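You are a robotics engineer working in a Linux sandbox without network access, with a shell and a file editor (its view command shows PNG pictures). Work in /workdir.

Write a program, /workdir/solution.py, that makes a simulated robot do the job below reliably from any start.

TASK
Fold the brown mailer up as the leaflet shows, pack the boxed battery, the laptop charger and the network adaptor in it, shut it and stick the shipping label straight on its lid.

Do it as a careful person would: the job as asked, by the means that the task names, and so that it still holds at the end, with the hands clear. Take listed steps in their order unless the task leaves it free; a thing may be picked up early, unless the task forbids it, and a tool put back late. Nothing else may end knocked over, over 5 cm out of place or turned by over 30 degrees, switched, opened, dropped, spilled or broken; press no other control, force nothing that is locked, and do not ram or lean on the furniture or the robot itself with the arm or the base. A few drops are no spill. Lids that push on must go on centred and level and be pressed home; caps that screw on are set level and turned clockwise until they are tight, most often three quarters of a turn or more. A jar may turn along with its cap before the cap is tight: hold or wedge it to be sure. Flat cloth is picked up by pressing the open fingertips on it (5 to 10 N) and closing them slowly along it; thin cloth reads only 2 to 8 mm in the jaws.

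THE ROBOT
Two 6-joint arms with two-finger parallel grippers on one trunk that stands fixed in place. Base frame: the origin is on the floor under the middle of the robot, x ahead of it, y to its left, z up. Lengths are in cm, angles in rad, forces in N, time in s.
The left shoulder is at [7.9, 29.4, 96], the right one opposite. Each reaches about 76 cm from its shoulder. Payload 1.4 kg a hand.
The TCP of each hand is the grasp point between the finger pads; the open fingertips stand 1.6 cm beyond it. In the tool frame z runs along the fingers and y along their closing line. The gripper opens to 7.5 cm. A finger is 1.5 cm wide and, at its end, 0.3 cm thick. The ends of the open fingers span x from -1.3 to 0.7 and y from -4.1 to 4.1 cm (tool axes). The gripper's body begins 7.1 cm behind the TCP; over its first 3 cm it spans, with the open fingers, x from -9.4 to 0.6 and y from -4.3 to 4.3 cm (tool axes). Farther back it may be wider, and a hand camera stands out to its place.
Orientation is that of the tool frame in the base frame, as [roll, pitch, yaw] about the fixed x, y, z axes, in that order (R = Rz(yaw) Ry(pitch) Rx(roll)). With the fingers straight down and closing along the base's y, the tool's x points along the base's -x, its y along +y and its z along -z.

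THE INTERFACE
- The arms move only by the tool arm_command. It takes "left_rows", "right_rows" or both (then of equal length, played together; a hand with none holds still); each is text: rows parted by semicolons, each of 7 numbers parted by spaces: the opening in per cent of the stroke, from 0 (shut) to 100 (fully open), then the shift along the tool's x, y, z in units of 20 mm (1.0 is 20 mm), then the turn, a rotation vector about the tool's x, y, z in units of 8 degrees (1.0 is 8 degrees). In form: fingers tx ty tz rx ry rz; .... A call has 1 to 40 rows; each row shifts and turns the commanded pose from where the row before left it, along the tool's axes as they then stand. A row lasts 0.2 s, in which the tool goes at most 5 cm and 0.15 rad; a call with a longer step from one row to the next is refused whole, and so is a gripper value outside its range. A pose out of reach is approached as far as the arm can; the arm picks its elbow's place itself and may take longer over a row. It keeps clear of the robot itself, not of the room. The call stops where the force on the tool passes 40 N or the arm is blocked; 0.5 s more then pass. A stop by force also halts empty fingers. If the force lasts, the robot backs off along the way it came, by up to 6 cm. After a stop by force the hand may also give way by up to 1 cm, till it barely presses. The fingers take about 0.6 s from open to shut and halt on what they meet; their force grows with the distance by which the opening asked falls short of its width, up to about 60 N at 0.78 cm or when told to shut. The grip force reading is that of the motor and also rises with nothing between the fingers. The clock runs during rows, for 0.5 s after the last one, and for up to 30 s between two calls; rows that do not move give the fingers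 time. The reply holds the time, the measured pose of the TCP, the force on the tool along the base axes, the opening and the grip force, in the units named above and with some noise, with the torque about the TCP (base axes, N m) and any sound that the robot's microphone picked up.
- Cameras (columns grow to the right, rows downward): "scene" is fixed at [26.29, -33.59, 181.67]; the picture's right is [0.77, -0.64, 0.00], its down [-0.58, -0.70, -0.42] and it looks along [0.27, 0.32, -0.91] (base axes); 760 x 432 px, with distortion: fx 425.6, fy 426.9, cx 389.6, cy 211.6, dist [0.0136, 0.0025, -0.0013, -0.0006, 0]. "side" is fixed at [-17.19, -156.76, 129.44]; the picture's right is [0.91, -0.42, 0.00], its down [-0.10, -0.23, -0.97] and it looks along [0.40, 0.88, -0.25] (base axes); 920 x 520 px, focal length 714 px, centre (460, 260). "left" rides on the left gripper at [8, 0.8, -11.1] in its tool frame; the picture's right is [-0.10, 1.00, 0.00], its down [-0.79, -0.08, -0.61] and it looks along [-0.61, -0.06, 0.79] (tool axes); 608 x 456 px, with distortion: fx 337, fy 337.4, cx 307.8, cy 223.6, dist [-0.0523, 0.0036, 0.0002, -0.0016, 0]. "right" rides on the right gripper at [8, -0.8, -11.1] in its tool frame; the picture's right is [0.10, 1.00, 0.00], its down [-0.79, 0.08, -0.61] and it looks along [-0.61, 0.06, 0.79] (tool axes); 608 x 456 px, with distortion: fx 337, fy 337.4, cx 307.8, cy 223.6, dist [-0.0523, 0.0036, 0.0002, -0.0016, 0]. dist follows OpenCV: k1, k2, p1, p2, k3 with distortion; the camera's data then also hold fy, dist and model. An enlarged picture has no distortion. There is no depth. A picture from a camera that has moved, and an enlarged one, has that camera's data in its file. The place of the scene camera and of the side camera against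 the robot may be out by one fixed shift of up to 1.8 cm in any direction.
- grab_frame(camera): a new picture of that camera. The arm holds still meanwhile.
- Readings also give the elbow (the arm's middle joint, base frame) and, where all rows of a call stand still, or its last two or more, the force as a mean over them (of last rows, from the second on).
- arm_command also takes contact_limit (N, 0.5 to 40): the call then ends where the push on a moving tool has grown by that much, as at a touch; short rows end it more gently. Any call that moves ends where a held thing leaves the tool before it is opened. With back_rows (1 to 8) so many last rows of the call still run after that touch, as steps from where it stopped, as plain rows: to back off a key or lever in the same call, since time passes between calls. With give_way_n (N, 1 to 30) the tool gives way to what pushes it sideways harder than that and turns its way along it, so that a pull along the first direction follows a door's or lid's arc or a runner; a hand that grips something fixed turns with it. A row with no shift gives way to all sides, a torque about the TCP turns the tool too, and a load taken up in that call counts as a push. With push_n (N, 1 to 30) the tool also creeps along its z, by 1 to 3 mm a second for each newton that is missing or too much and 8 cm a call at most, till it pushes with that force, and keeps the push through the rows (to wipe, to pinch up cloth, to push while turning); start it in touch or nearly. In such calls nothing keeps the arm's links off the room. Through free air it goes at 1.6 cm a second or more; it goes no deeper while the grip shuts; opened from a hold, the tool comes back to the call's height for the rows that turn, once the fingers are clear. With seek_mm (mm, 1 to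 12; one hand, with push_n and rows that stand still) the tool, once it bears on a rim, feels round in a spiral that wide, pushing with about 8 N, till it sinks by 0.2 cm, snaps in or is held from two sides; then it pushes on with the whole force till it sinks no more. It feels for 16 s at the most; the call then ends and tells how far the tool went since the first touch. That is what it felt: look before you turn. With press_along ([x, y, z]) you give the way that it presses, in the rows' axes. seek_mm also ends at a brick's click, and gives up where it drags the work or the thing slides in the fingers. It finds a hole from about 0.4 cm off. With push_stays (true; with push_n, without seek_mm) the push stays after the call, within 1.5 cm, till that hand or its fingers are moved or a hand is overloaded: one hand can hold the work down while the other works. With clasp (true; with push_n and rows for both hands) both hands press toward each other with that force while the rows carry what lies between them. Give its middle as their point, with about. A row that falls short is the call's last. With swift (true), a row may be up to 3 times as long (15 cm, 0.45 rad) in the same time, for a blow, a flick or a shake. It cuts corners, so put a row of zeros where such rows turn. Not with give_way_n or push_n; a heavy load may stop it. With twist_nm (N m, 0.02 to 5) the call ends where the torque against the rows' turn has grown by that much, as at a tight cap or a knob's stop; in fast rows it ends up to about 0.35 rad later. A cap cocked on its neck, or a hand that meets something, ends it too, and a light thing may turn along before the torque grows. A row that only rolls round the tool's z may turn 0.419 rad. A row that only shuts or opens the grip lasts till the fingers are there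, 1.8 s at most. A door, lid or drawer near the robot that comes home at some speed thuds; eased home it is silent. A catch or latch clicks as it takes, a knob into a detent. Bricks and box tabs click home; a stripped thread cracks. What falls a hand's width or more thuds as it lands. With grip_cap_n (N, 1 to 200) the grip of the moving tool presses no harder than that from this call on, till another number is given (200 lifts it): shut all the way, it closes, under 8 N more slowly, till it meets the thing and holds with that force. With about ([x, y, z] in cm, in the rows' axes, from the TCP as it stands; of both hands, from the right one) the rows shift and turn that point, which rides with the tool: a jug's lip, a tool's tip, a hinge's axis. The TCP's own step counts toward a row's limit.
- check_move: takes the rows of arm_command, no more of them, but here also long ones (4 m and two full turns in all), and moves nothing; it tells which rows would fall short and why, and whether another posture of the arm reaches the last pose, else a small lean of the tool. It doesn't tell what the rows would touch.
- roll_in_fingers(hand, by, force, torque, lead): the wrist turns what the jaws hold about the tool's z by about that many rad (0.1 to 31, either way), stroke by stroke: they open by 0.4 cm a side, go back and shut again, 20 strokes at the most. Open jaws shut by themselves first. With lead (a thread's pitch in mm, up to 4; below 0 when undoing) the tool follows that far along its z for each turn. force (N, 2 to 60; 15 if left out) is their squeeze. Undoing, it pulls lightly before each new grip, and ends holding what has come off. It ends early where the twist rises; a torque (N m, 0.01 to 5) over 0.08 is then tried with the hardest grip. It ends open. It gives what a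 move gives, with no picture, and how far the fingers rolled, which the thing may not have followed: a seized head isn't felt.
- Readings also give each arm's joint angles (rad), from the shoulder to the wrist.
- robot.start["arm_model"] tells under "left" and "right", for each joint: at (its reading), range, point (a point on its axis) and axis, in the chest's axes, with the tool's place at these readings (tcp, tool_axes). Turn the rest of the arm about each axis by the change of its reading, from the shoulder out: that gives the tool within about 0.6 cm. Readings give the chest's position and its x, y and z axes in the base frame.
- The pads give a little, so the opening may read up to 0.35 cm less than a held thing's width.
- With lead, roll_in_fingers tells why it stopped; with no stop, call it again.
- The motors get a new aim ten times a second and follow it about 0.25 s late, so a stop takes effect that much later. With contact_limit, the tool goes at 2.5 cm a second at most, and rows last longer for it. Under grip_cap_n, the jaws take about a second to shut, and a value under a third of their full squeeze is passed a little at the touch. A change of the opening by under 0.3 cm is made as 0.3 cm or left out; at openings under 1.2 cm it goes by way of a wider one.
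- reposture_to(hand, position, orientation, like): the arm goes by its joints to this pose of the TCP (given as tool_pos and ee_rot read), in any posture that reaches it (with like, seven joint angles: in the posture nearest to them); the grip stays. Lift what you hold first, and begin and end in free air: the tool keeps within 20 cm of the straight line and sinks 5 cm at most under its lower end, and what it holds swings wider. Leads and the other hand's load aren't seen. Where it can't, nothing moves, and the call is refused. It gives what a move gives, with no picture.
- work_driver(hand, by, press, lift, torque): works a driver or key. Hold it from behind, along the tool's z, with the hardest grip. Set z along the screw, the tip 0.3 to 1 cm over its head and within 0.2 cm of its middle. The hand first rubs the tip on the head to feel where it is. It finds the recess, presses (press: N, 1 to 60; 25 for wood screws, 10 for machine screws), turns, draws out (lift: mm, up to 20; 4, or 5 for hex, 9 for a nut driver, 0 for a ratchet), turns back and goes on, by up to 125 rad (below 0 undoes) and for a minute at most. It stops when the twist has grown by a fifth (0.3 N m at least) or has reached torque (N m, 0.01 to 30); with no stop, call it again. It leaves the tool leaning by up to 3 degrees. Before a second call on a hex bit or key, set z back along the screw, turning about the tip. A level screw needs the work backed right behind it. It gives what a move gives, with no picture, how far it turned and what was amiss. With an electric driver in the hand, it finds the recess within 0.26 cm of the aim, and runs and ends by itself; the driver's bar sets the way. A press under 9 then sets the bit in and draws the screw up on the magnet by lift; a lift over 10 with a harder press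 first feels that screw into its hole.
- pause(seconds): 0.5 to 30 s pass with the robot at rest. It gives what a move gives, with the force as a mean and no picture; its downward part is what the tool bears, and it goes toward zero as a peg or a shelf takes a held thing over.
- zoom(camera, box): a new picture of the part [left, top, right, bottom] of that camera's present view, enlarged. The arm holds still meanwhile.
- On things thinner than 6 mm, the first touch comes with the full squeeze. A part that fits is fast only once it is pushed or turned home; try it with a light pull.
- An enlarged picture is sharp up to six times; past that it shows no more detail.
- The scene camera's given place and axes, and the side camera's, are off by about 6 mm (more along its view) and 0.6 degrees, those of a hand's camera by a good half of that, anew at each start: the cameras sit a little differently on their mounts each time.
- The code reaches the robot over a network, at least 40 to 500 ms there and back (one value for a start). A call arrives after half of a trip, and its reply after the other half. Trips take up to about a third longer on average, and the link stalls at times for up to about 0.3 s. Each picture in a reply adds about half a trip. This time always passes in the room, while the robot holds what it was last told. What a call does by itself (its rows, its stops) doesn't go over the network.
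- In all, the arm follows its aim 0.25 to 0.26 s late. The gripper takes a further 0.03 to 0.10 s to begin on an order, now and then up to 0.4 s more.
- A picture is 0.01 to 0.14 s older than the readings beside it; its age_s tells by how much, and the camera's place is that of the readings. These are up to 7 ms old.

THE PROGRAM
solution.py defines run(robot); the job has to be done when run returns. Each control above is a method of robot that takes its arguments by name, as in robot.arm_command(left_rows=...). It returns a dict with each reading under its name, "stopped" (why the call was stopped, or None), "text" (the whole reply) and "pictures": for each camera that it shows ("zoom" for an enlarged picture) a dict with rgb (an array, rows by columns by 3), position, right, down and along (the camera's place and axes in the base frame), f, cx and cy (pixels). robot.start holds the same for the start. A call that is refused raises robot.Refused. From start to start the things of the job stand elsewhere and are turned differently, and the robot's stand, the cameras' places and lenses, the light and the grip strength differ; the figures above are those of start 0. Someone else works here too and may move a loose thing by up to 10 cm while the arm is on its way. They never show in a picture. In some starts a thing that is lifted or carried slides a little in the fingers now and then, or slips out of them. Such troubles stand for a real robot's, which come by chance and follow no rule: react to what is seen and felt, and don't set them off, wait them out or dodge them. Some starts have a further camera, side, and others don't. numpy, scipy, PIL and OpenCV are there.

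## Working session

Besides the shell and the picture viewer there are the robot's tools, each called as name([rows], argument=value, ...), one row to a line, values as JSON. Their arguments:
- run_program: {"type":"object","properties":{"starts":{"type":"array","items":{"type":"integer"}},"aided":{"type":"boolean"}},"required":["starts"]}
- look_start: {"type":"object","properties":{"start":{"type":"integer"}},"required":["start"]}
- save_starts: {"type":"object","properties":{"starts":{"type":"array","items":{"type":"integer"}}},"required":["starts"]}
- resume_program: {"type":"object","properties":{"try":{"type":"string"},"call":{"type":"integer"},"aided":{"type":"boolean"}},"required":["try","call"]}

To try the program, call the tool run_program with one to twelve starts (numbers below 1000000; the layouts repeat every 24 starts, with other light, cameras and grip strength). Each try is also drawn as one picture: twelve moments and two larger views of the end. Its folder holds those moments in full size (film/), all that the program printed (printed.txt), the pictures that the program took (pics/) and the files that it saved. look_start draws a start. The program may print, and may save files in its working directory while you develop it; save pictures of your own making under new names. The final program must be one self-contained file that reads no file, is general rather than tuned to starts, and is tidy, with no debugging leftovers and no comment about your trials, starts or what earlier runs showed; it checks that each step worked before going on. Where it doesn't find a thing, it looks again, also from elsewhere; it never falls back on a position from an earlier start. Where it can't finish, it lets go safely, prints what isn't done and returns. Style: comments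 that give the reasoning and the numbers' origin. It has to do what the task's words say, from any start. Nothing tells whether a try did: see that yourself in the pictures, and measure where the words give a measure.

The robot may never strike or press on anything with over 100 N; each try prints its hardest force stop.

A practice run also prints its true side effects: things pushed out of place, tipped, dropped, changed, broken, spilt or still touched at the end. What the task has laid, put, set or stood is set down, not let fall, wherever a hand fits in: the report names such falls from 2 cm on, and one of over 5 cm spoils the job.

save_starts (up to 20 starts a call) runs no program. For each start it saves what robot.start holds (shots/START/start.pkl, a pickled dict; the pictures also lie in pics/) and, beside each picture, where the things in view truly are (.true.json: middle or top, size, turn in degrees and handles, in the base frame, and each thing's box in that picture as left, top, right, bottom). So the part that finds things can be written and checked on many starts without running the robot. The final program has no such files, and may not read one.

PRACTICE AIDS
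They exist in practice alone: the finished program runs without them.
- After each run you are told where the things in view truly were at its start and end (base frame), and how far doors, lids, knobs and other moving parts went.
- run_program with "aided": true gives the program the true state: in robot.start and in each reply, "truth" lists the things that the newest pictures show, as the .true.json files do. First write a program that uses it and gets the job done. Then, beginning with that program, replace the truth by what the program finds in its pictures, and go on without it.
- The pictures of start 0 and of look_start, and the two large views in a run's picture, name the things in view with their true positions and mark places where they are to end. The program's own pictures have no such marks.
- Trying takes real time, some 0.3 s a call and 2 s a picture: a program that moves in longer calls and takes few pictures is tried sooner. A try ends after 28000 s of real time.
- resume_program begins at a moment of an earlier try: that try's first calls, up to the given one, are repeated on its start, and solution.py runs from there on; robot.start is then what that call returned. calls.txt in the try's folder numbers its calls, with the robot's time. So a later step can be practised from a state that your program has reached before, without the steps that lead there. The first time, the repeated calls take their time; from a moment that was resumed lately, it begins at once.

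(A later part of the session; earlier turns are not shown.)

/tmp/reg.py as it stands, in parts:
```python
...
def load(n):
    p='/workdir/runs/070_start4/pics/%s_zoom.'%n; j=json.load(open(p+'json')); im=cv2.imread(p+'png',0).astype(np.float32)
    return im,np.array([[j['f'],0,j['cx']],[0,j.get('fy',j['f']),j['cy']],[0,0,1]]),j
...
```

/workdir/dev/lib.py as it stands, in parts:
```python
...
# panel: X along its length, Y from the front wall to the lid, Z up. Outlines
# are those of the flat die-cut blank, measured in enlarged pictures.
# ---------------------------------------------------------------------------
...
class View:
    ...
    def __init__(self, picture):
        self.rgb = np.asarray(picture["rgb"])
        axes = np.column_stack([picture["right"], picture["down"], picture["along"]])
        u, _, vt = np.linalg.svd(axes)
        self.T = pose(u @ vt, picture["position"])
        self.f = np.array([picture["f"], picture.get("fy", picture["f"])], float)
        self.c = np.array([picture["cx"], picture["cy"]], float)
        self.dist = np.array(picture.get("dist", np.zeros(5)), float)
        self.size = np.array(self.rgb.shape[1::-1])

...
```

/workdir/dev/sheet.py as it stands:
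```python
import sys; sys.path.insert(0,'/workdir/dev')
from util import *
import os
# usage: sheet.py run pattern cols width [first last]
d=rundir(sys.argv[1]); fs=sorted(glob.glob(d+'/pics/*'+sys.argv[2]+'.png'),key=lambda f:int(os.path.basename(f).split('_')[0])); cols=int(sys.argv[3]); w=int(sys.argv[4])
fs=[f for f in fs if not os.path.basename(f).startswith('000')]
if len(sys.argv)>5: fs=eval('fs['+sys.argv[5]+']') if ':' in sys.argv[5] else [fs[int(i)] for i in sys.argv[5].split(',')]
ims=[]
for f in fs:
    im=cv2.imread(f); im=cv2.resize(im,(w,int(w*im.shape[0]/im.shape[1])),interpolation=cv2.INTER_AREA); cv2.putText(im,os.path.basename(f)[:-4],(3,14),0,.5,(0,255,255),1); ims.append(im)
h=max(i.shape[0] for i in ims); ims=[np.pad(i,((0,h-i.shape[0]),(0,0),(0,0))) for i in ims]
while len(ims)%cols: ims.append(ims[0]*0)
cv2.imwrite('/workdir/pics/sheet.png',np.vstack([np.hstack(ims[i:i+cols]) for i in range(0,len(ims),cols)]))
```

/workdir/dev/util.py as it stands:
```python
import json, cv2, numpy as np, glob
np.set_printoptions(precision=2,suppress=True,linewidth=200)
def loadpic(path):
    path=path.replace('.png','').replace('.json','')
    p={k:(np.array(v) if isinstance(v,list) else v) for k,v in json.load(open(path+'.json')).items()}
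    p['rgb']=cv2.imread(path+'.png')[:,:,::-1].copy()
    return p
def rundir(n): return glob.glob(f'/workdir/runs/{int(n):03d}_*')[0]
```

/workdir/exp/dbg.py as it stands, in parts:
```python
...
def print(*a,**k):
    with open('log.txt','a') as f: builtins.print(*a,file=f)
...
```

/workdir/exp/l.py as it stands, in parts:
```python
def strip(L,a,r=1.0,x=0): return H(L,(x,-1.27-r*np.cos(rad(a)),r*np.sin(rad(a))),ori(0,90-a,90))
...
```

resume_program(try="091_start4", call=302, aided=true)

```text
start 4: the program ran to its end; ended at 713 s after 14 calls; force stops 0; side effects: none; picture: runs/092_start4/film.png
truly, at the start (base frame, cm): brown mailer middle [45.3, 2.2, 74.1], turned -81.0 degrees; boxed battery middle [56.8, 41.1, 74.8], turned -91.0 degrees; brown mailer inside top [45.7, 2.2, 74.3], turned -81.0 degrees; laptop charger middle [33.1, 35.3, 75.1], turned 85.0 degrees; network adaptor middle [58.2, -16.3, 74.8], turned 33.0 degrees; shipping label middle [58.4, -30.0, 81.5], turned -102.0 degrees; brown mailer left front ear middle [35.1, 12.9, 74.1], turned to -0.0 degrees (shut 90.0, open 0.0); brown mailer left inner wall middle [42.0, 23.8, 74.1], turned to 0.0 degrees (shut 90.0, open 0.0); brown mailer left wall top middle [42.6, 19.9, 74.1], turned to 0.0 degrees (shut 90.0, open 0.0); brown mailer left outer wall middle [43.2, 16.0, 74.1], turned to -0.0 degrees (shut 90.0, open 0.0); brown mailer left back ear middle [51.7, 15.4, 74.1], turned to 0.0 degrees (shut 90.0, open 0.0); brown mailer front wall middle [36.8, 0.9, 74.1], turned to -0.0 degrees (shut 90.0, open 0.0); brown mailer left lid wing middle [60.1, 16.4, 74.1], turned to 0.0 degrees (shut 90.0, open 0.0); brown mailer back wall middle [53.7,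 3.4, 74.1], turned to -0.0 degrees (shut 90.0, open 0.0); brown mailer right inner wall middle [48.5, -19.5, 74.1], turned to 0.0 degrees (shut 90.0, open 0.0); brown mailer right front ear middle [38.8, -11.1, 74.1], turned to -0.0 degrees (shut 90.0, open 0.0)
truly, at the end (base frame, cm): brown mailer middle [41.6, 1.1, 74.1], turned -95.0 degrees; shipping label middle [41.3, -0.5, 81.4], turned -95.0 degrees; brown mailer lid middle [41.7, 1.1, 81.2], turned to 91.5 degrees (shut 90.0, open 0.0); brown mailer front wall middle [36.7, 1.5, 77.8], turned to 89.4 degrees (shut 90.0, open 0.0); brown mailer tuck flap middle [37.0, 1.5, 77.7], turned to 88.2 degrees (shut 90.0, open 0.0); brown mailer right wall top middle [40.8, -8.9, 81.4], turned to 93.8 degrees (shut 90.0, open 0.0); brown mailer right lid wing middle [41.2, -8.1, 78.6], turned to 89.2 degrees (shut 90.0, open 0.0); brown mailer right front ear middle [38.1, -8.6, 77.7], turned to 89.4 degrees (shut 90.0, open 0.0); brown mailer right inner wall middle [40.9, -8.5, 77.8], turned to 85.6 degrees (shut 90.0, open 0.0); brown mailer right outer wall middle [40.8, -9.2, 77.8], turned to 89.6 degrees (shut 90.0, open 0.0); brown mailer back wall middle [46.5, 0.7, 77.8], turned to 91.0 degrees (shut 90.0, open 0.0); brown mailer left wall top middle [42.5, 11.1, 81.5], turned to 87.2 degrees (shut 90.0, open 0.0); brown mailer left front ear middle [39.7, 11.3, 77.7], turned to 89.4 degrees (shut 90.0, open 0.0); brown mailer left inner wall middle [42.4, 10.7, 77.9], turned to 92.2 degrees (shut 90.0, open 0.0); brown mailer left outer wall middle [42.5, 11.4, 77.8], turned to 89.6 degrees (shut 90.0, open 0.0); label feeder middle [62.8, -31.0, 77.7], turned -101.0 degrees
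truly, parts that move: brown mailer left front ear turns from 90 (shut) to 0 (open) degrees: -0 at the start, -0 to 89.4 on the way, 89.4 at the end; brown mailer left inner wall turns from 90 (shut) to 0 (open) degrees: 0 at the start, 0 to 92.2 on the way, 92.2 at the end; brown mailer left wall top turns from 90 (shut) to 0 (open) degrees: 0 at the start, 0 to 87.2 on the way, 87.2 at the end; brown mailer left outer wall turns from 90 (shut) to 0 (open) degrees: -0 at the start, -0 to 89.6 on the way, 89.6 at the end; brown mailer left back ear turns from 90 (shut) to 0 (open) degrees: 0 at the start, 0 to 0 on the way, 0 at the end; brown mailer front wall turns from 90 (shut) to 0 (open) degrees: -0 at the start, -0 to 89.4 on the way, 89.4 at the end; brown mailer left lid wing turns from 90 (shut) to 0 (open) degrees: 0 at the start, 0 to 0 on the way, 0 at the end; brown mailer back wall turns from 90 (shut) to 0 (open) degrees: -0 at the start, -0 to 91.1 on the way, 91 at the end
```

```bash
cd /workdir; dev/log 120 | sed 's/array//g'; python3 dev/sheet.py 92 zoom 3 460
```

```text
== stick
 r t=702 [1.9 -1.8 8.3] err [0.2 -0.2 -0.2] F [-0.1 -0.2 0.3] | None None | 
 58 [1.6 -0.2 8.5] -95.0 3 [7.3 9.7]
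 r t=706 [1.9 -2.1 8.] err [0.1 -0.4 -0.1] F [-0. 0.8 -7.3] | None None | 
 pressed [1.6 -0.3 8.4] -95.0 3 [7.2 9.5]
== letgo
open r t=708 [2. -2.1 7.8] err [0.2 -0.8 -0.6] F [-0.2 0.9 0.4] | None None | 
 open [1.6 -0.3 8.1] -95.0 3 [7.2 8.9]
1 r t=709 [1.9 -2.3 8.4] err [0.2 -0.4 -0.8] F [0. -0.7 2.3] | None None | 
 1 [1.6 -0.3 8.2] -95.0 2 [7.2 9.1]
2.5 r t=711 [2. -2.8 9.7] err [0.3 -0.2 -0.8] F [0.1 -1.2 2.6] | None None | 
 2.5 [1.6 -0.3 7.4] -95.0 2 [7.2 7.7]
5 r t=712 [2. -4.3 11.7] err [0.3 -0.3 -0.9] F [-0. -1.1 2.7] | None None | 
 5 [1.6 -0.3 7.4] -95.0 2 [7.2 7.7]
```

View /workdir/pics/sheet.png

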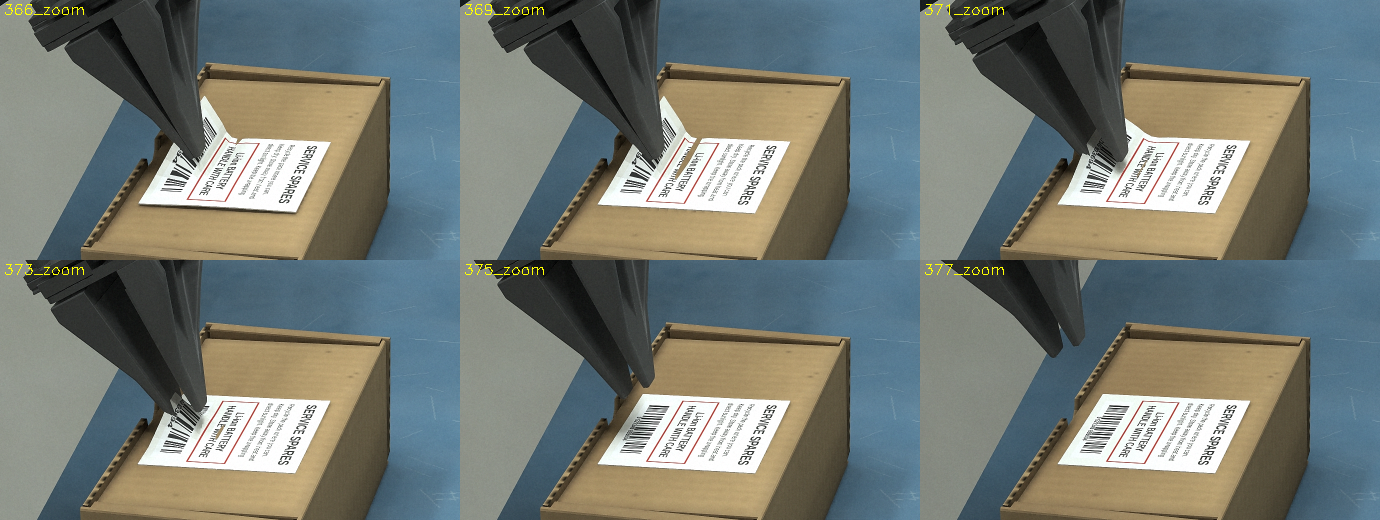

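```bash
cd /workdir
python3 - <<'E'
import pickle,numpy as np,cv2
ims=[]
for s in range(24):
    st=pickle.load(open(f'/workdir/shots/{s}/start.pkl','rb')); p=st['pictures']['scene']; im=np.asarray(p['rgb'])
    print(s,np.round(p['position']).astype(int),im.shape[:2],round(p['f']),np.round(p['along'],2),'side' in st['pictures'] and np.round(st['pictures']['side']['position']).astype(int),end=' | ' if s%2==0 else '\n')
    im=cv2.resize(im,(380,216),interpolation=cv2.INTER_AREA); cv2.putText(im,str(s),(4,18),0,.6,(255,255,0),2); ims.append(im)
S=np.vstack([np.hstack(ims[i:i+4]) for i in range(0,24,4)]); cv2.imwrite('/workdir/pics/sheet.png',S[...,::-1])
E
```

```text
0 [ 26 -34 182] (432, 760) 426 [ 0.27  0.32 -0.91] [ -17 -157  129] | 1 [  0 -25 215] (432, 760) 586 [ 0.38  0.16 -0.91] [ 27 -88 127]
2 [ 14   2 188] (432, 760) 559 [ 0.32  0.04 -0.95] [ 83 -82 128] | 3 [ 46  -3 184] (432, 760) 359 [-0.06  0.08 -1.  ] [ 26 -86 106]
4 [ 11  -9 215] (432, 760) 586 [ 0.3   0.09 -0.95] [ 58 -86 125] | 5 [ 18 -14 178] (432, 760) 436 [ 0.32  0.17 -0.93] [ 26 -82 128]
6 [ 29  11 191] (432, 760) 541 [ 0.2  -0.06 -0.98] [ -6 -76 120] | 7 [ 30   0 180] (432, 760) 410 [ 0.23  0.12 -0.97] [  20 -104  141]
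8 [ 68 -38 219] (432, 760) 586 [-0.17  0.26 -0.95] [-30 -71 131] | 9 [ 55 -13 185] (432, 760) 373 [-0.09  0.14 -0.99] [-16  65 128]
10 [ 75 -43 167] (432, 760) 440 [-0.37  0.39 -0.84] [  2 -80 118] | 11 [ 20  -6 190] (432, 760) 498 [ 0.19 -0.04 -0.98] [  74 -120  136]
12 [  9  24 219] (432, 760) 586 [ 0.31 -0.2  -0.93] [  43 -103  121] | 13 [  1 -10 221] (432, 760) 586 [ 0.3   0.03 -0.95] [  53 -104  109]
14 [ 20   1 184] (432, 760) 586 [ 0.3   0.03 -0.95] [ 21 -81 122] | 15 [ 39  19 192] (432, 760) 438 [ 0.07 -0.08 -0.99] [-12 -74 109]
16 [ 58  -3 188] (432, 760) 377 [-0.13 -0.05 -0.99] [-10 -85 114] | 17 [ 26 -11 184] (432, 760) 317 [ 0.11  0.21 -0.97] [  11 -110  132]
18 [ -9 -11 213] (432, 760) 586 [ 0.32  0.03 -0.95] [ -2 -87 108] | 19 [ 24  -8 182] (432, 760) 467 [ 0.2   0.07 -0.98] [   6 -121  114]
20 [ 64 -13 187] (432, 760) 499 [-0.26  0.08 -0.96] [ -10 -122  135] | 21 [ 20  -6 185] (432, 760) 448 [ 0.29  0.09 -0.95] [ 66 -93 116]
22 [ 40 -14 222] (432, 760) 483 [-0.04  0.09 -1.  ] [  2 -92 106] | 23 [  4 -42 211] (432, 760) 488 [ 0.26  0.25 -0.93] [ 27 -94 126]
```

View /workdir/pics/sheet.png

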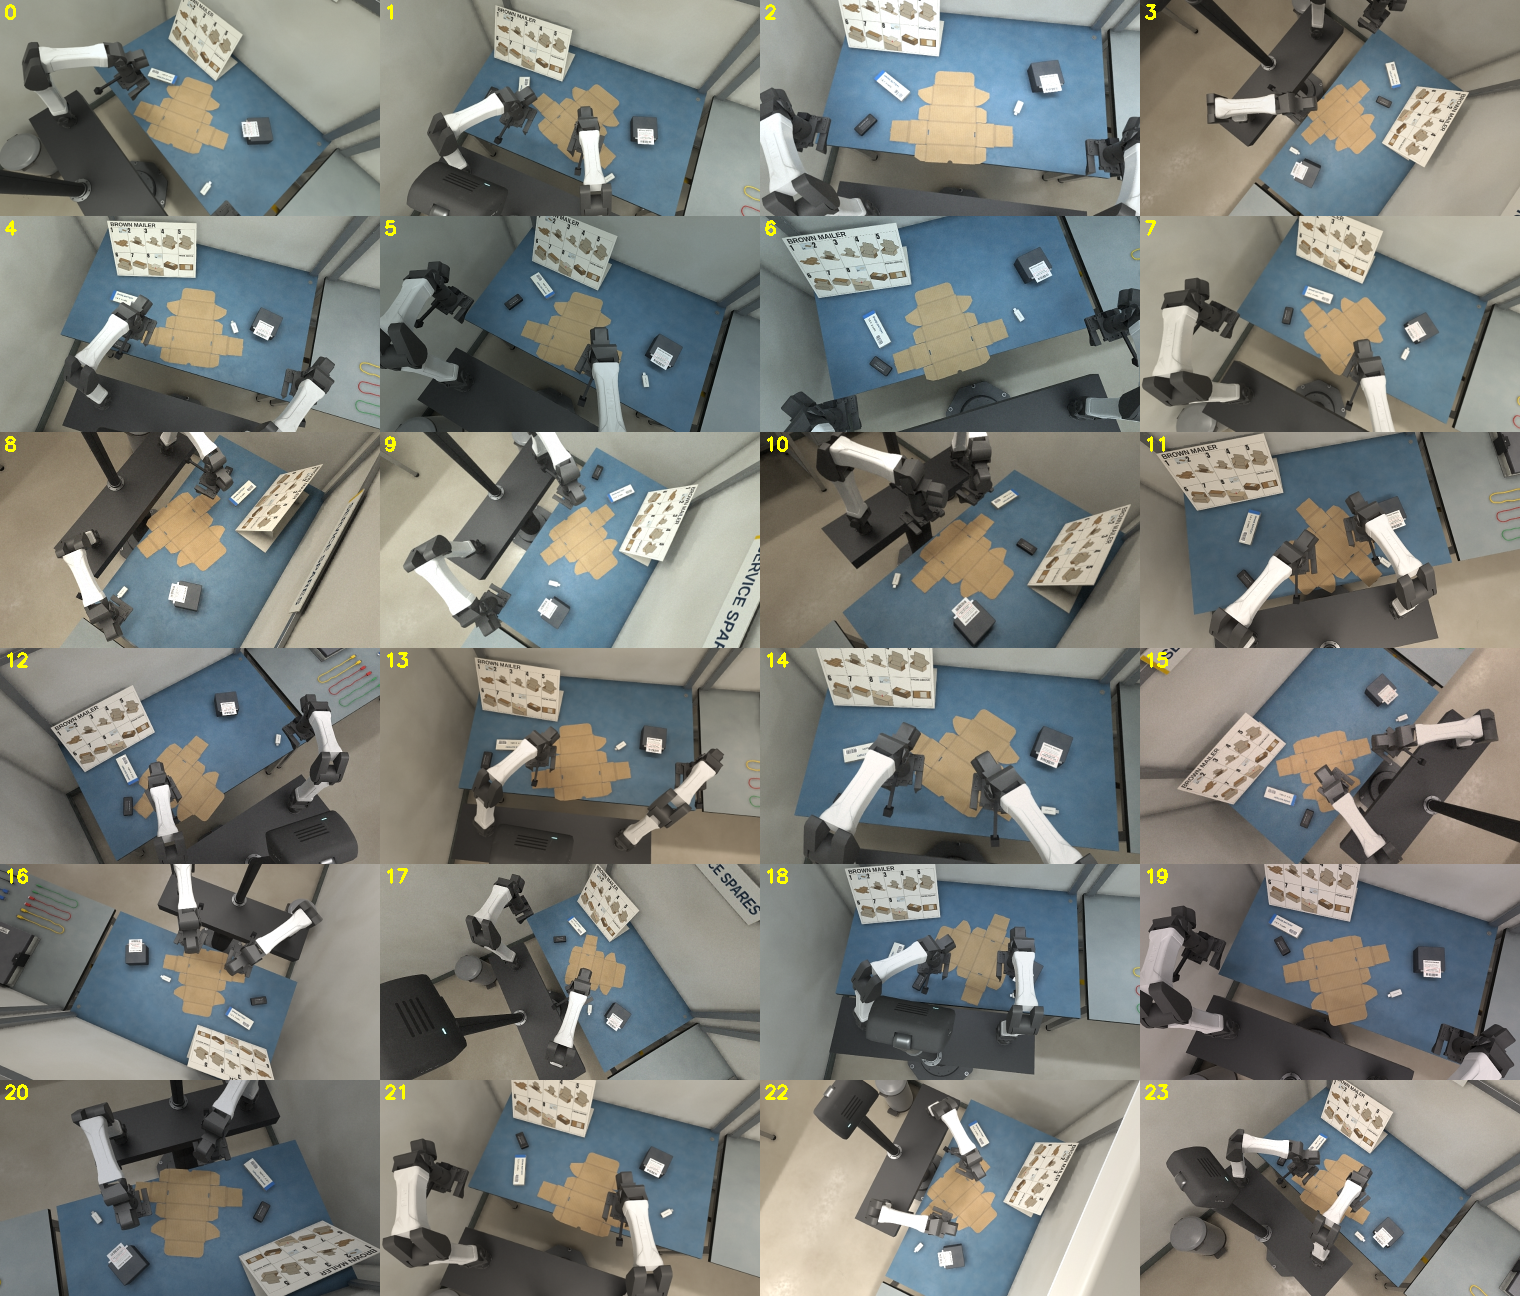

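```bash
cd /workdir; ls; wc -l src/*.py exp/*.py; cat src/00* 2>/dev/null; cat src/10_geom.py src/20_mailer.py
```

```text
build.py
dev
exp
pics
runs
shots
solution.py
src
start0
  115 src/10_geom.py
   98 src/20_mailer.py
   81 src/25_body.py
  156 src/30_motion.py
   66 src/35_plan.py
  175 exp/base.py
   24 exp/cal.py
    6 exp/cal4.py
   80 exp/dbg.py
   41 exp/e.py
   35 exp/fold.py
   31 exp/l.py
   26 exp/l2.py
   27 exp/l3.py
   23 exp/l4.py
   28 exp/l5.py
   21 exp/l6.py
   32 exp/l7.py
   19 exp/l8.py
   44 exp/pack.py
   54 exp/t.py
 1182 total
import itertools
import math
import re

import cv2
import numpy as np
from scipy.optimize import least_squares
from scipy.spatial import ConvexHull
from scipy.spatial.distance import cdist
from scipy.spatial.transform import Rotation

# ---------------------------------------------------------------------------
# Geometry helpers. Lengths are in cm; poses are 4 x 4 matrices.
# ---------------------------------------------------------------------------
SIDES = ("left", "right")
UP = np.array([0.0, 0.0, 1.0])
rad = math.radians


def unit(v):
    v = np.asarray(v, float)
    return v / np.linalg.norm(v)


def rot(vector):
    return cv2.Rodrigues(np.asarray(vector, float))[0]


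def rotvec(R):
    return Rotation.from_matrix(R).as_rotvec()


def pose(R=None, p=(0, 0, 0)):
    T = np.eye(4)
    if R is not None:
        T[:3, :3] = R
    T[:3, 3] = p
    return T


def inv(T):
    return pose(T[:3, :3].T, -T[:3, :3].T @ T[:3, 3])


def apply(T, points):
    return np.asarray(points, float) @ T[:3, :3].T + T[:3, 3]


def shifted(T, d):
    return pose(T[:3, :3], T[:3, 3] + np.asarray(d, float))


def blend(A, B, t):
    turn = rotvec(A[:3, :3].T @ B[:3, :3])
    return pose(A[:3, :3] @ rot(turn * t), A[:3, 3] * (1 - t) + B[:3, 3] * t)


def wrap(a):
    return (a + math.pi) % (2 * math.pi) - math.pi


def frame(z, x):
    """Tool axes with the fingers along z and the tool's x as near to x as that allows."""
    z = unit(z)
    y = unit(np.cross(z, x))
    return np.column_stack([np.cross(y, z), y, z])


# ---------------------------------------------------------------------------
# Arm kinematics: robot.start["arm_model"] turned back to zero readings. The
# left arm's joints 1, 5 and 6 count the other way round; here both arms use
# the right arm's signs, and joint 5 is counted from its middle.
# ---------------------------------------------------------------------------
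SHOULDER = {"left": np.array([6.0, 30.0, 96.0]), "right": np.array([6.0, -30.0, 96.0])}
LINKS = np.array([[0, 0, 0], [2.0, 0, 0], [0, 0, 26.4], [-6.0, 0, 24.5], [0, 0, 7.4], [0, 0, 0]])
JOINT_AXES = np.array([[0, 0, 1], [0, 1, 0], [0, 1, 0], [0, 1, 0], [1, 0, 0], [0, 0, 1]], float)
WRIST_TO_TCP = np.array([4.4, 0.0, 16.63])
JOINT_LOW = np.array([-2.58, -1.536, 0.035, -1.536, -1.536, -2.059])
JOINT_HIGH = np.array([2.58, 2.059, 3.054, 1.536, 1.536, 2.059])


def joints_of(reply, side):
    q = reply[side + "_joint angles"]
    s = 1 if side == "right" else -1
    return np.array([s * q[0], q[1], q[3], q[4], s * (q[5] - math.pi / 2), s * q[6]])


def chain(side, q):
    """The frames of the six links and, last, of the tool."""
    T, frames = pose(p=SHOULDER[side]), []
    for link, axis, angle in zip(LINKS, JOINT_AXES, q):
        T = T @ pose(rot(axis * angle), link)
        frames.append(T)
    return frames + [T @ pose(p=WRIST_TO_TCP)]


def solve_arm(side, T):
    """Elbow-up joint angles for a tool pose, and how much room (rad) the tightest joint has left."""
    w = T[:3, 3] - T[:3, :3] @ WRIST_TO_TCP - SHOULDER[side]
    q1 = math.atan2(w[1], w[0])
    c, s = math.cos(q1), math.sin(q1)
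    M = np.array([[c, s, 0], [-s, c, 0], [0, 0, 1]]) @ T[:3, :3]
    q5 = -math.asin(min(1.0, max(-1.0, M[1, 2])))
    pitch = math.atan2(M[0, 2], M[2, 2]) % (2 * math.pi)
    q6 = math.atan2(M[1, 0], M[1, 1])
    r = math.hypot(w[0], w[1]) - LINKS[1, 0] - LINKS[4, 2] * math.sin(pitch)
    h = w[2] - LINKS[4, 2] * math.cos(pitch)
    upper, fore = LINKS[2, 2], math.hypot(LINKS[3, 0], LINKS[3, 2])
    bend = (r * r + h * h - upper ** 2 - fore ** 2) / (2 * upper * fore)
    elbow = math.acos(min(1.0, max(-1.0, bend)))
    q2 = math.atan2(r, h) - math.atan2(fore * math.sin(elbow), upper + fore * math.cos(elbow))
    q3 = elbow - math.atan2(LINKS[3, 0], LINKS[3, 2])
    q = np.array([q1, q2, q3, pitch - q2 - q3, q5, q6])
    # A nearly straight elbow counts as a limit too: there the arm has no reach to spare.
    return q, min((q - JOINT_LOW).min(), (JOINT_HIGH - q).min(), (0.97 - bend) * 3)


# ---------------------------------------------------------------------------
# The mailer. Its own frame lies on the table under the middle of its bottom
# panel: X along its length, Y from the front wall to the lid, Z up. Outlines
# are those of the flat die-cut blank, measured in enlarged pictures.
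# ---------------------------------------------------------------------------
TABLE_Z = 74.0
BOARD = 0.3


def mirrored(points):
    return [(-x, y) for x, y in points[::-1]]


def both_halves(points):
    return points + mirrored(points)


def die_line():
    """name -> (parent, point on the crease, its axis, outline); a positive turn folds a panel up."""
    panels = {
        "bottom": (None, (0, 0), (0, 0), both_halves([(10.32, -4.9), (10.32, 4.9)])),
        "front": ("bottom", (0, -4.9), (-1, 0), both_halves([(9.98, -12.12), (9.98, -4.9)])),
        "back": ("bottom", (0, 4.9), (1, 0), both_halves([(9.98, 4.9), (9.98, 12.2)])),
        "lid": ("back", (0, 12.2), (1, 0), both_halves([(9.22, 12.2), (9.22, 21.68)])),
        "flap": ("lid", (0, 21.68), (1, 0), both_halves(
            [(8.68, 21.68), (8.68, 26.15), (8.52, 26.98), (8.05, 27.67), (7.33, 28.14), (6.5, 28.3)])),
    }
    ear = [(9.98, 5.23), (13.94, 5.23), (14.35, 5.64), (14.35, 10.36), (11.87, 11.83), (9.98, 11.98)]
    ends = {
        "front ear": ("front", 9.98, [(x, -y) for x, y in ear[::-1]]),
        "back ear": ("back", 9.98, ear),
        "outer": ("bottom", 10.32, [(10.32, -4.9), (10.8, -5.02), (17.62, -5.02), (17.62, 5.02),
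                                    (10.8, 5.02), (10.32, 4.9)]),
        "top": ("outer", 17.62, [(17.62, -4.62), (18.31, -4.62), (18.31, 4.62), (17.62, 4.62)]),
        "inner": ("top", 18.31, [(18.31, -4.62), (25.22, -4.32), (25.22, 4.32), (18.31, 4.62)]),
        "wing": ("lid", 9.22, [(9.22, 12.46), (10.24, 12.56), (11.28, 12.93), (12.34, 13.47), (13.4, 14.27),
                               (14.42, 15.23), (15.48, 16.48), (15.48, 18.77), (9.22, 21.0)]),
    }
    for name, (parent, x, outline) in ends.items():
        for side, s in (("left", -1), ("right", 1)):
            up = parent if parent in panels else side + " " + parent
            panels[side + " " + name] = (up, (s * x, 0), (0, -s), outline if s > 0 else mirrored(outline))
    return panels


PANELS = die_line()
CREASES = [name for name in PANELS if name != "bottom"]


def panel_frames(angles):
    """Where each panel's flat coordinates lie in the mailer's frame, for crease angles in degrees."""
    frames = {"bottom": pose(p=(0, 0, BOARD / 2))}
    for name in CREASES:
        parent, point, axis, _ = PANELS[name]
        R = rot(np.array([*axis, 0.0]) * rad(angles.get(name, 0.0)))
        p = np.array([*point, 0.0])
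        frames[name] = frames[parent] @ pose(R, p - R @ p)
    return frames


# ---------------------------------------------------------------------------
# Pictures
# ---------------------------------------------------------------------------
class View:
    """A picture with its camera: T is the camera's pose (x right, y down, z along)."""

    def __init__(self, picture):
        self.rgb = np.asarray(picture["rgb"])
        axes = np.column_stack([picture["right"], picture["down"], picture["along"]])
        u, _, vt = np.linalg.svd(axes)
        self.T = pose(u @ vt, picture["position"])
        self.f = np.array([picture["f"], picture.get("fy", picture["f"])], float)
        self.c = np.array([picture["cx"], picture["cy"]], float)
        self.dist = np.array(picture.get("dist", np.zeros(5)), float)
        self.size = np.array(self.rgb.shape[1::-1])

    def project(self, points, T=None):
        P = apply(inv(self.T if T is None else T), points)
        n = P[..., :2] / np.maximum(P[..., 2:], 1e-3)
        k1, k2, p1, p2, _ = self.dist
        x, y = n[..., 0], n[..., 1]
        r2 = np.minimum(x * x + y * y, 3.0)
        k = 1 + k1 * r2 + k2 * r2 * r2
        d = np.stack([x * k + 2 * p1 * x * y + p2 * (r2 + 2 * x * x),
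                      y * k + p1 * (r2 + 2 * y * y) + 2 * p2 * x * y], -1)
        return d * self.f + self.c

    def rays(self, pixels, T=None):
        K = np.array([[self.f[0], 0, self.c[0]], [0, self.f[1], self.c[1]], [0, 0, 1]])
        pixels = np.asarray(pixels, float)
        n = cv2.undistortPoints(pixels.reshape(-1, 1, 2), K, self.dist).reshape(pixels.shape)
        return np.concatenate([n, np.ones_like(n[..., :1])], -1) @ (self.T if T is None else T)[:3, :3].T

    def on_plane(self, pixels, z):
        d = self.rays(pixels)
        return self.T[:3, 3] + d * ((z - self.T[2, 3]) / d[..., 2:])
```

```bash
cd /workdir; cat src/25_body.py src/30_motion.py src/35_plan.py
```

```text
# ---------------------------------------------------------------------------
# The robot's shape as balls (x, y, z, radius), for keeping clear of things
# ---------------------------------------------------------------------------
def ball_row(a, b, radius, gap=None):
    a, b = np.array(a, float), np.array(b, float)
    n = math.ceil(np.linalg.norm(b - a) / (gap or radius)) + 1
    return np.column_stack([np.linspace(a, b, n), np.full(n, radius)])


def finger_balls():
    """One finger with its pad at y = 0: a triangular plate that thickens toward the hand."""
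    rows = []
    for z in (1.45, 1.0, 0.5, 0.0, -0.6, -1.2, -2.0, -2.8, -3.6, -4.4, -5.3):
        r = np.interp(z, (-5.7, -1.2, 1.6), (2.5, 0.7, 0.3)) / 2
        back = np.interp(z, (-5.5, -3.9, 1.6), (-9.4, -5.5, -0.5))
        rows.append(ball_row((0.65 - r, r, z), (back + r, r, z), r, max(0.6, 1.5 * r)))
    return np.vstack(rows)


FINGER = finger_balls()
PALM = np.vstack([ball_row((-0.6, y, -7.6), (-8.2, y, -7.6), 1.35, 1.9) for y in (-3.1, -1.0, 1.0, 3.1)]
                 + [ball_row((-4.4, 0, -10.5), (-4.4, 0, -14.5), 3.2, 2.0),
                    ball_row((-8.6, 0, -9.8), (-8.6, 0, -10.2), 1.5),
                    ball_row((-1.0, 0, -11.5), (7.0, 0, -11.5), 0.8, 1.2)])


def hand_balls(side, opening):
    """In the tool's frame; opening in per cent."""
    one = FINGER + (0, opening * 0.0375, 0, 0)
    camera = [[8.5, 0.8 if side == "left" else -0.8, -11.6, 2.0]]
    return np.vstack([one, one * (1, -1, 1, 1), PALM, camera])


def placed(T, balls):
    return np.column_stack([apply(T, balls[:, :3]), balls[:, 3]])


WRIST = np.vstack([ball_row((0, 0, -1.5), (0, 0, 0), 3.4), ball_row((-3.0, 0, 0), (-7.0, 0, 0), 3.3)])
WRIST_LINK = np.vstack([ball_row((0, -1.5, 0), (0, 1.5, 0), 3.8), ball_row((-2.5, 0, 2.0), (-4.5, 0, 5.0), 3.0)])
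FOREARM = ball_row((-6.0, 0, 3.0), (-6.0, 0, 22.0), 3.4)


def arm_balls(side, T, opening):
    """Hand, wrist and forearm in the base frame."""
    frames = chain(side, solve_arm(side, T)[0])
    wrist = pose(frames[3][:3, :3], frames[4][:3, 3])
    return np.vstack([placed(T, hand_balls(side, opening)), placed(wrist, WRIST),
                      placed(frames[3], WRIST_LINK), placed(frames[2], FOREARM)])


def gap_between(a, b):
    return (cdist(a[:, :3], b[:, :3]) - a[:, 3:] - b[:, 3]).min()


def gaps_to_mailer(balls, frames, names=PANELS):
    """The least gap between balls (in the mailer's frame) and each panel; all outlines are convex."""
    gaps = {}
    for name in names:
        P = apply(inv(frames[name]), balls[:, :3])
        normals, offsets = OUTLINE_PLANES[name]
        beside = np.maximum((P[:, :2] @ normals.T - offsets).max(1), 0)
        gaps[name] = (np.hypot(beside, np.maximum(abs(P[:, 2]) - BOARD / 2, 0)) - balls[:, 3]).min()
    return gaps


def outline_planes(outline):
    hull = ConvexHull(outline).equations
    return hull[:, :2], -hull[:, 2]


OUTLINE_PLANES = {name: outline_planes(panel[3]) for name, panel in PANELS.items()}


def gap_to_trunk(balls):
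    """The slab that carries the arms and the arms' feet, as large as check_move takes them."""
    x, y, z, r = balls.T
    slab = np.hypot(np.maximum(x - 16, 0), np.maximum(np.maximum(z - 86, 78 - z), 0))
    foot = np.hypot(np.maximum(np.hypot(x - 6, abs(y) - 30) - 13, 0), np.maximum(np.maximum(z - 94, 80 - z), 0))
    return (np.minimum(slab, foot) - r).min()


STIFFNESS = np.array([80.0, 80.0, 80.0, 10.0, 10.0, 10.0])
TIP = np.array([0.0, 0.0, 1.6])


def jacobian(side, q):
    """Metres that the fingertips move for a radian of each joint."""
    frames = chain(side, q)
    tip = apply(frames[-1], TIP)
    axes = np.array([F[:3, :3] @ axis for F, axis in zip(frames, JOINT_AXES)])
    return np.hstack([np.cross(axes, [tip - F[:3, 3] for F in frames[:6]]), axes]).T / 100


def wrench(T, force, point=TIP):
    """A force at a point of the tool, as a force at the fingertips and a moment (N cm)."""
    return np.concatenate([force, np.cross(T[:3, :3] @ (point - TIP), force)])


def padded(push):
    return np.concatenate([push, np.zeros(6 - len(push))])


class Calibration:
    """How an arm truly stands: zero errors of its joints, a small shift and tilt of its foot,
    and the seat of its camera."""

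    def __init__(self, side, x=None):
        x = np.zeros(17) if x is None else x
        self.side, self.x, self.offsets = side, x, x[:6]
        S = pose(p=SHOULDER[side])
        self.foot = S @ pose(rot([x[6], x[7], 0]), x[8:11]) @ inv(S)
        self.seat = pose(rot(x[11:14]), x[14:17])

    def true_pose(self, T):
        return self.foot @ chain(self.side, solve_arm(self.side, T)[0] + self.offsets)[-1]

    def joints(self, T):
        return solve_arm(self.side, inv(self.foot) @ T)[0] - self.offsets

    def command(self, T, push=None):
        q = self.joints(T)
        if push is not None:
            q = q + jacobian(self.side, q).T @ padded(push) / STIFFNESS
        return chain(self.side, np.clip(q, JOINT_LOW + 0.02, JOINT_HIGH - 0.02))[-1]


class Robot:
    def __init__(self, robot):
        self.robot = robot
        self.reply = robot.start
        self.cal = {s: Calibration(s) for s in SIDES}
        self.cmd = {s: self.read(s) for s in SIDES}
        self.goal = dict(self.cmd)
        self.push = {s: np.zeros(3) for s in SIDES}
        self.grip = {s: 100.0 for s in SIDES}

    def read(self, side):
        R = Rotation.from_euler("xyz", self.reply[side + "_ee_rot"]).as_matrix()
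        return pose(R, self.reply[side + "_tool_pos"])

    def at(self, side):
        return self.cal[side].true_pose(self.read(side))

    def aim(self, side):
        return self.goal[side]

    def set_cal(self, side, cal):
        self.cal[side] = cal
        self.goal[side] = cal.true_pose(self.cmd[side])

    def force(self, side):
        return np.array(self.reply[side + "_contact_force"])

    def felt(self, side):
        q = solve_arm(side, self.read(side))[0]
        torque = (solve_arm(side, self.cmd[side])[0] - q) * STIFFNESS
        w = 1 / np.array([0.3, 0.3, 0.3, 0.07, 0.07, 0.07])
        return np.linalg.lstsq(jacobian(side, q)[:3].T * w[:, None], torque * w, rcond=None)[0]

    def steps(self, side, goals, speed, grip=None):
        out, A, F = [], self.goal[side], padded(self.push[side])
        g = self.grip[side] if grip is None else grip
        for goal in goals:
            B, G, *rest = goal if isinstance(goal, tuple) else (goal, np.zeros(3))
            h = rest[0] if rest else g
            G = padded(G)
            n = max(np.linalg.norm(B[:3, 3] - A[:3, 3]) / (speed * 0.2), np.linalg.norm((G - F)[:3]) / 2.5, abs(h - g) / 12,
                    np.linalg.norm(rotvec(A[:3, :3].T @ B[:3, :3])) / min(0.12, 0.03 + speed * 0.01), 1)
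            n = math.ceil(n - 1e-6)
            out += [(blend(A, B, (k + 1) / n), F + (G - F) * (k + 1) / n, g + (h - g) * (k + 1) / n) for k in range(n)]
            A, F, g = B, G, h
        return out

    def play(self, plans, carrying=False, **options):
        n = max(len(p) for p in plans.values())
        plans = {s: p + [p[-1]] * (n - len(p)) for s, p in plans.items()}
        for s, p in plans.items():
            room = min(solve_arm(s, row[0])[1] for row in p)
            if room < 0.06:
                print('!! tight', s, round(room, 2), min((solve_arm(s, row[0]) for row in p), key=lambda a: a[1])[0])
        track = {s: plans.get(s, [(self.goal[s], 0, self.grip[s])] * n) for s in SIDES}
        gap = min(gap_between(*(arm_balls(s, track[s][k][0], track[s][k][2]) for s in SIDES)) for k in range(0, n, 2))
        for s, p in plans.items():
            g = min(gap_to_trunk(arm_balls(s, row[0], row[2])) for row in p)
            if g < 1:
                print('!! trunk', s, round(g, 1))
        if gap < 2:
            print('!! hands', round(gap, 1))
        todo = [{s: p[k] for s, p in plans.items()} for k in range(n)]
        while todo:
            rows, index = {s: [] for s in todo[0]}, []
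            for k, step in enumerate(todo):
                goals = {s: self.cal[s].command(T, F) for s, (T, F, _) in step.items()}
                # The interface takes 5 cm and 0.15 rad a row; a longer step is cut up.
                parts = math.ceil(max(max(np.linalg.norm(D[:3, 3]) / 4.5, np.linalg.norm(rotvec(D[:3, :3])) / 0.14, 1)
                                      for D in (inv(self.cmd[s]) @ C for s, C in goals.items())))
                if index and len(index) + parts > 40:
                    break
                for s, C in goals.items():
                    first = self.cmd[s]
                    for i in range(parts):
                        mid = blend(first, C, (i + 1) / parts)
                        D = inv(self.cmd[s]) @ mid
                        row = [step[s][2], *(D[:3, 3] / 2.0), *(rotvec(D[:3, :3]) / rad(8))]
                        rows[s].append(" ".join("%.5f" % v for v in row))
                        self.cmd[s] = mid
                    self.goal[s], self.push[s], self.grip[s] = step[s]
                index += [k] * parts
            self.reply = self.robot.arm_command(**{s + "_rows": ";".join(r) for s, r in rows.items()}, **options)
            if "short" in self.reply["text"]:
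                print('!! short', [l for l in self.reply["text"].split(chr(10)) if 'short' in l])
            stopped = self.reply["stopped"]
            if not stopped:
                todo = todo[index[-1] + 1:]
                continue
            # A stop sets the command of both arms back to where they stand.
            idle = {s: (self.goal[s], self.push[s], self.grip[s]) for s in SIDES}
            for s in SIDES:
                self.cmd[s], self.goal[s], self.push[s] = self.read(s), self.at(s), np.zeros(3)
            if "left the tool" not in stopped or carrying:
                return stopped
            print('   (left the tool)', stopped[:40])
            row = re.search(r"row (\d+)", stopped)
            done = index[min(int(row.group(1)), len(index)) - 1] if row else index[-1]
            todo = [{**idle, **step} for step in todo[done:]]
        return None

    def move(self, side, goals, speed=15, grip=None, **options):
        if not isinstance(goals, list):
            goals = [goals]
        return self.play({side: self.steps(side, goals, speed, grip)}, **options)

    def picture(self, camera):
        self.last = self.robot.grab_frame(camera=camera)
        return self.last["pictures"][camera]


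# ---------------------------------------------------------------------------
# Choosing how to hold a hand
# ---------------------------------------------------------------------------
def ori(tx, ty, az):
    """Tool axes in the mailer's frame: the fingers point down, swung tx degrees toward +X and ty toward +Y;
    the camera stands toward the front (az = 0), the right (90) or the left (-90)."""
    return rot([rad(ty), -rad(tx), 0]) @ frame(-UP, [math.sin(rad(az)), -math.cos(rad(az)), 0])


def H(B, p, Rm, tip=TIP):
    return B @ pose(Rm, np.array(p, float) - Rm @ tip)


def margins(side, B, T, opening, frames=None, other=None, tip=TIP, skip=(), zone=2.0):
    room = solve_arm(side, T)[1]
    if room < 0:
        return dict(room=room * 20 - 1)
    balls = arm_balls(side, T, opening)
    m = dict(room=room * 20, trunk=gap_to_trunk(balls))
    d = np.minimum(*(np.linalg.norm(balls[:, :3] - apply(T, tip * (1, s, 1)), axis=1) for s in (1, -1)))
    near = placed(inv(B), balls[d > zone])
    w = np.minimum(d[d > zone] / 8, 1)
    m["table"] = ((near[:, 2] - near[:, 3]) / w).min()
    for fr in frames or ():
        for n in fr:
            if n not in skip:
                P = apply(inv(fr[n]), near[:, :3])
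                N, o = OUTLINE_PLANES[n]
                g = np.hypot(np.maximum((P[:, :2] @ N.T - o).max(1), 0), np.maximum(abs(P[:, 2]) - .15, 0))
                m[n] = min(m.get(n, 99), ((g - near[:, 3]) / w).min())
    if other is not None:
        m["other"] = gap_between(balls, other) - 1
    return m


def swept(side, poses, opening):
    balls = np.vstack([arm_balls(side, T, opening) for T in poses])
    return balls[np.unique(np.round(balls / (1.5, 1.5, 1.5, 0.7)), axis=0, return_index=True)[1]]


def choose(side, B, path, opening, tx=range(-60, 61, 15), ty=range(-30, 76, 15), az=range(-180, 180, 30),
           other=None, tip=TIP, skip=(), cap=2.5, ok=None, top=1, zone=2.0):
    """path: (point, [angles, ...]) pairs."""
    path = [(p, [panel_frames(a) for a in states]) for p, states in path]
    order = [0, len(path) - 1] + list(range(1, len(path) - 1)) if len(path) > 1 else [0]
    found, floor = [], -3
    for option in itertools.product(tx, ty, az):
        Rm = ori(*option)
        if ok and not ok(Rm):
            continue
        worst, total = (99, ""), 0
        for i in order:
            m = margins(side, B, H(B, path[i][0], Rm, tip), opening, path[i][1], other, tip, skip, zone)
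            k = min(m, key=m.get)
            worst = min(worst, (m[k], "%s@%d" % (k, i)))
            total += sum(min(v - cap - 3, 0) for v in m.values()) / len(path)
            if worst[0] < floor:
                break
        else:
            found.append((min(worst[0], cap) + 0.01 * total, worst, option))
            floor = max(floor, min(worst[0], cap) - (0.3 if top == 1 else 1.5))
    found.sort(reverse=True)
    print("   choose", side, [(f[2], round(float(f[1][0]), 1), f[1][1]) for f in found[:top]])
    return ori(*found[0][2])
```

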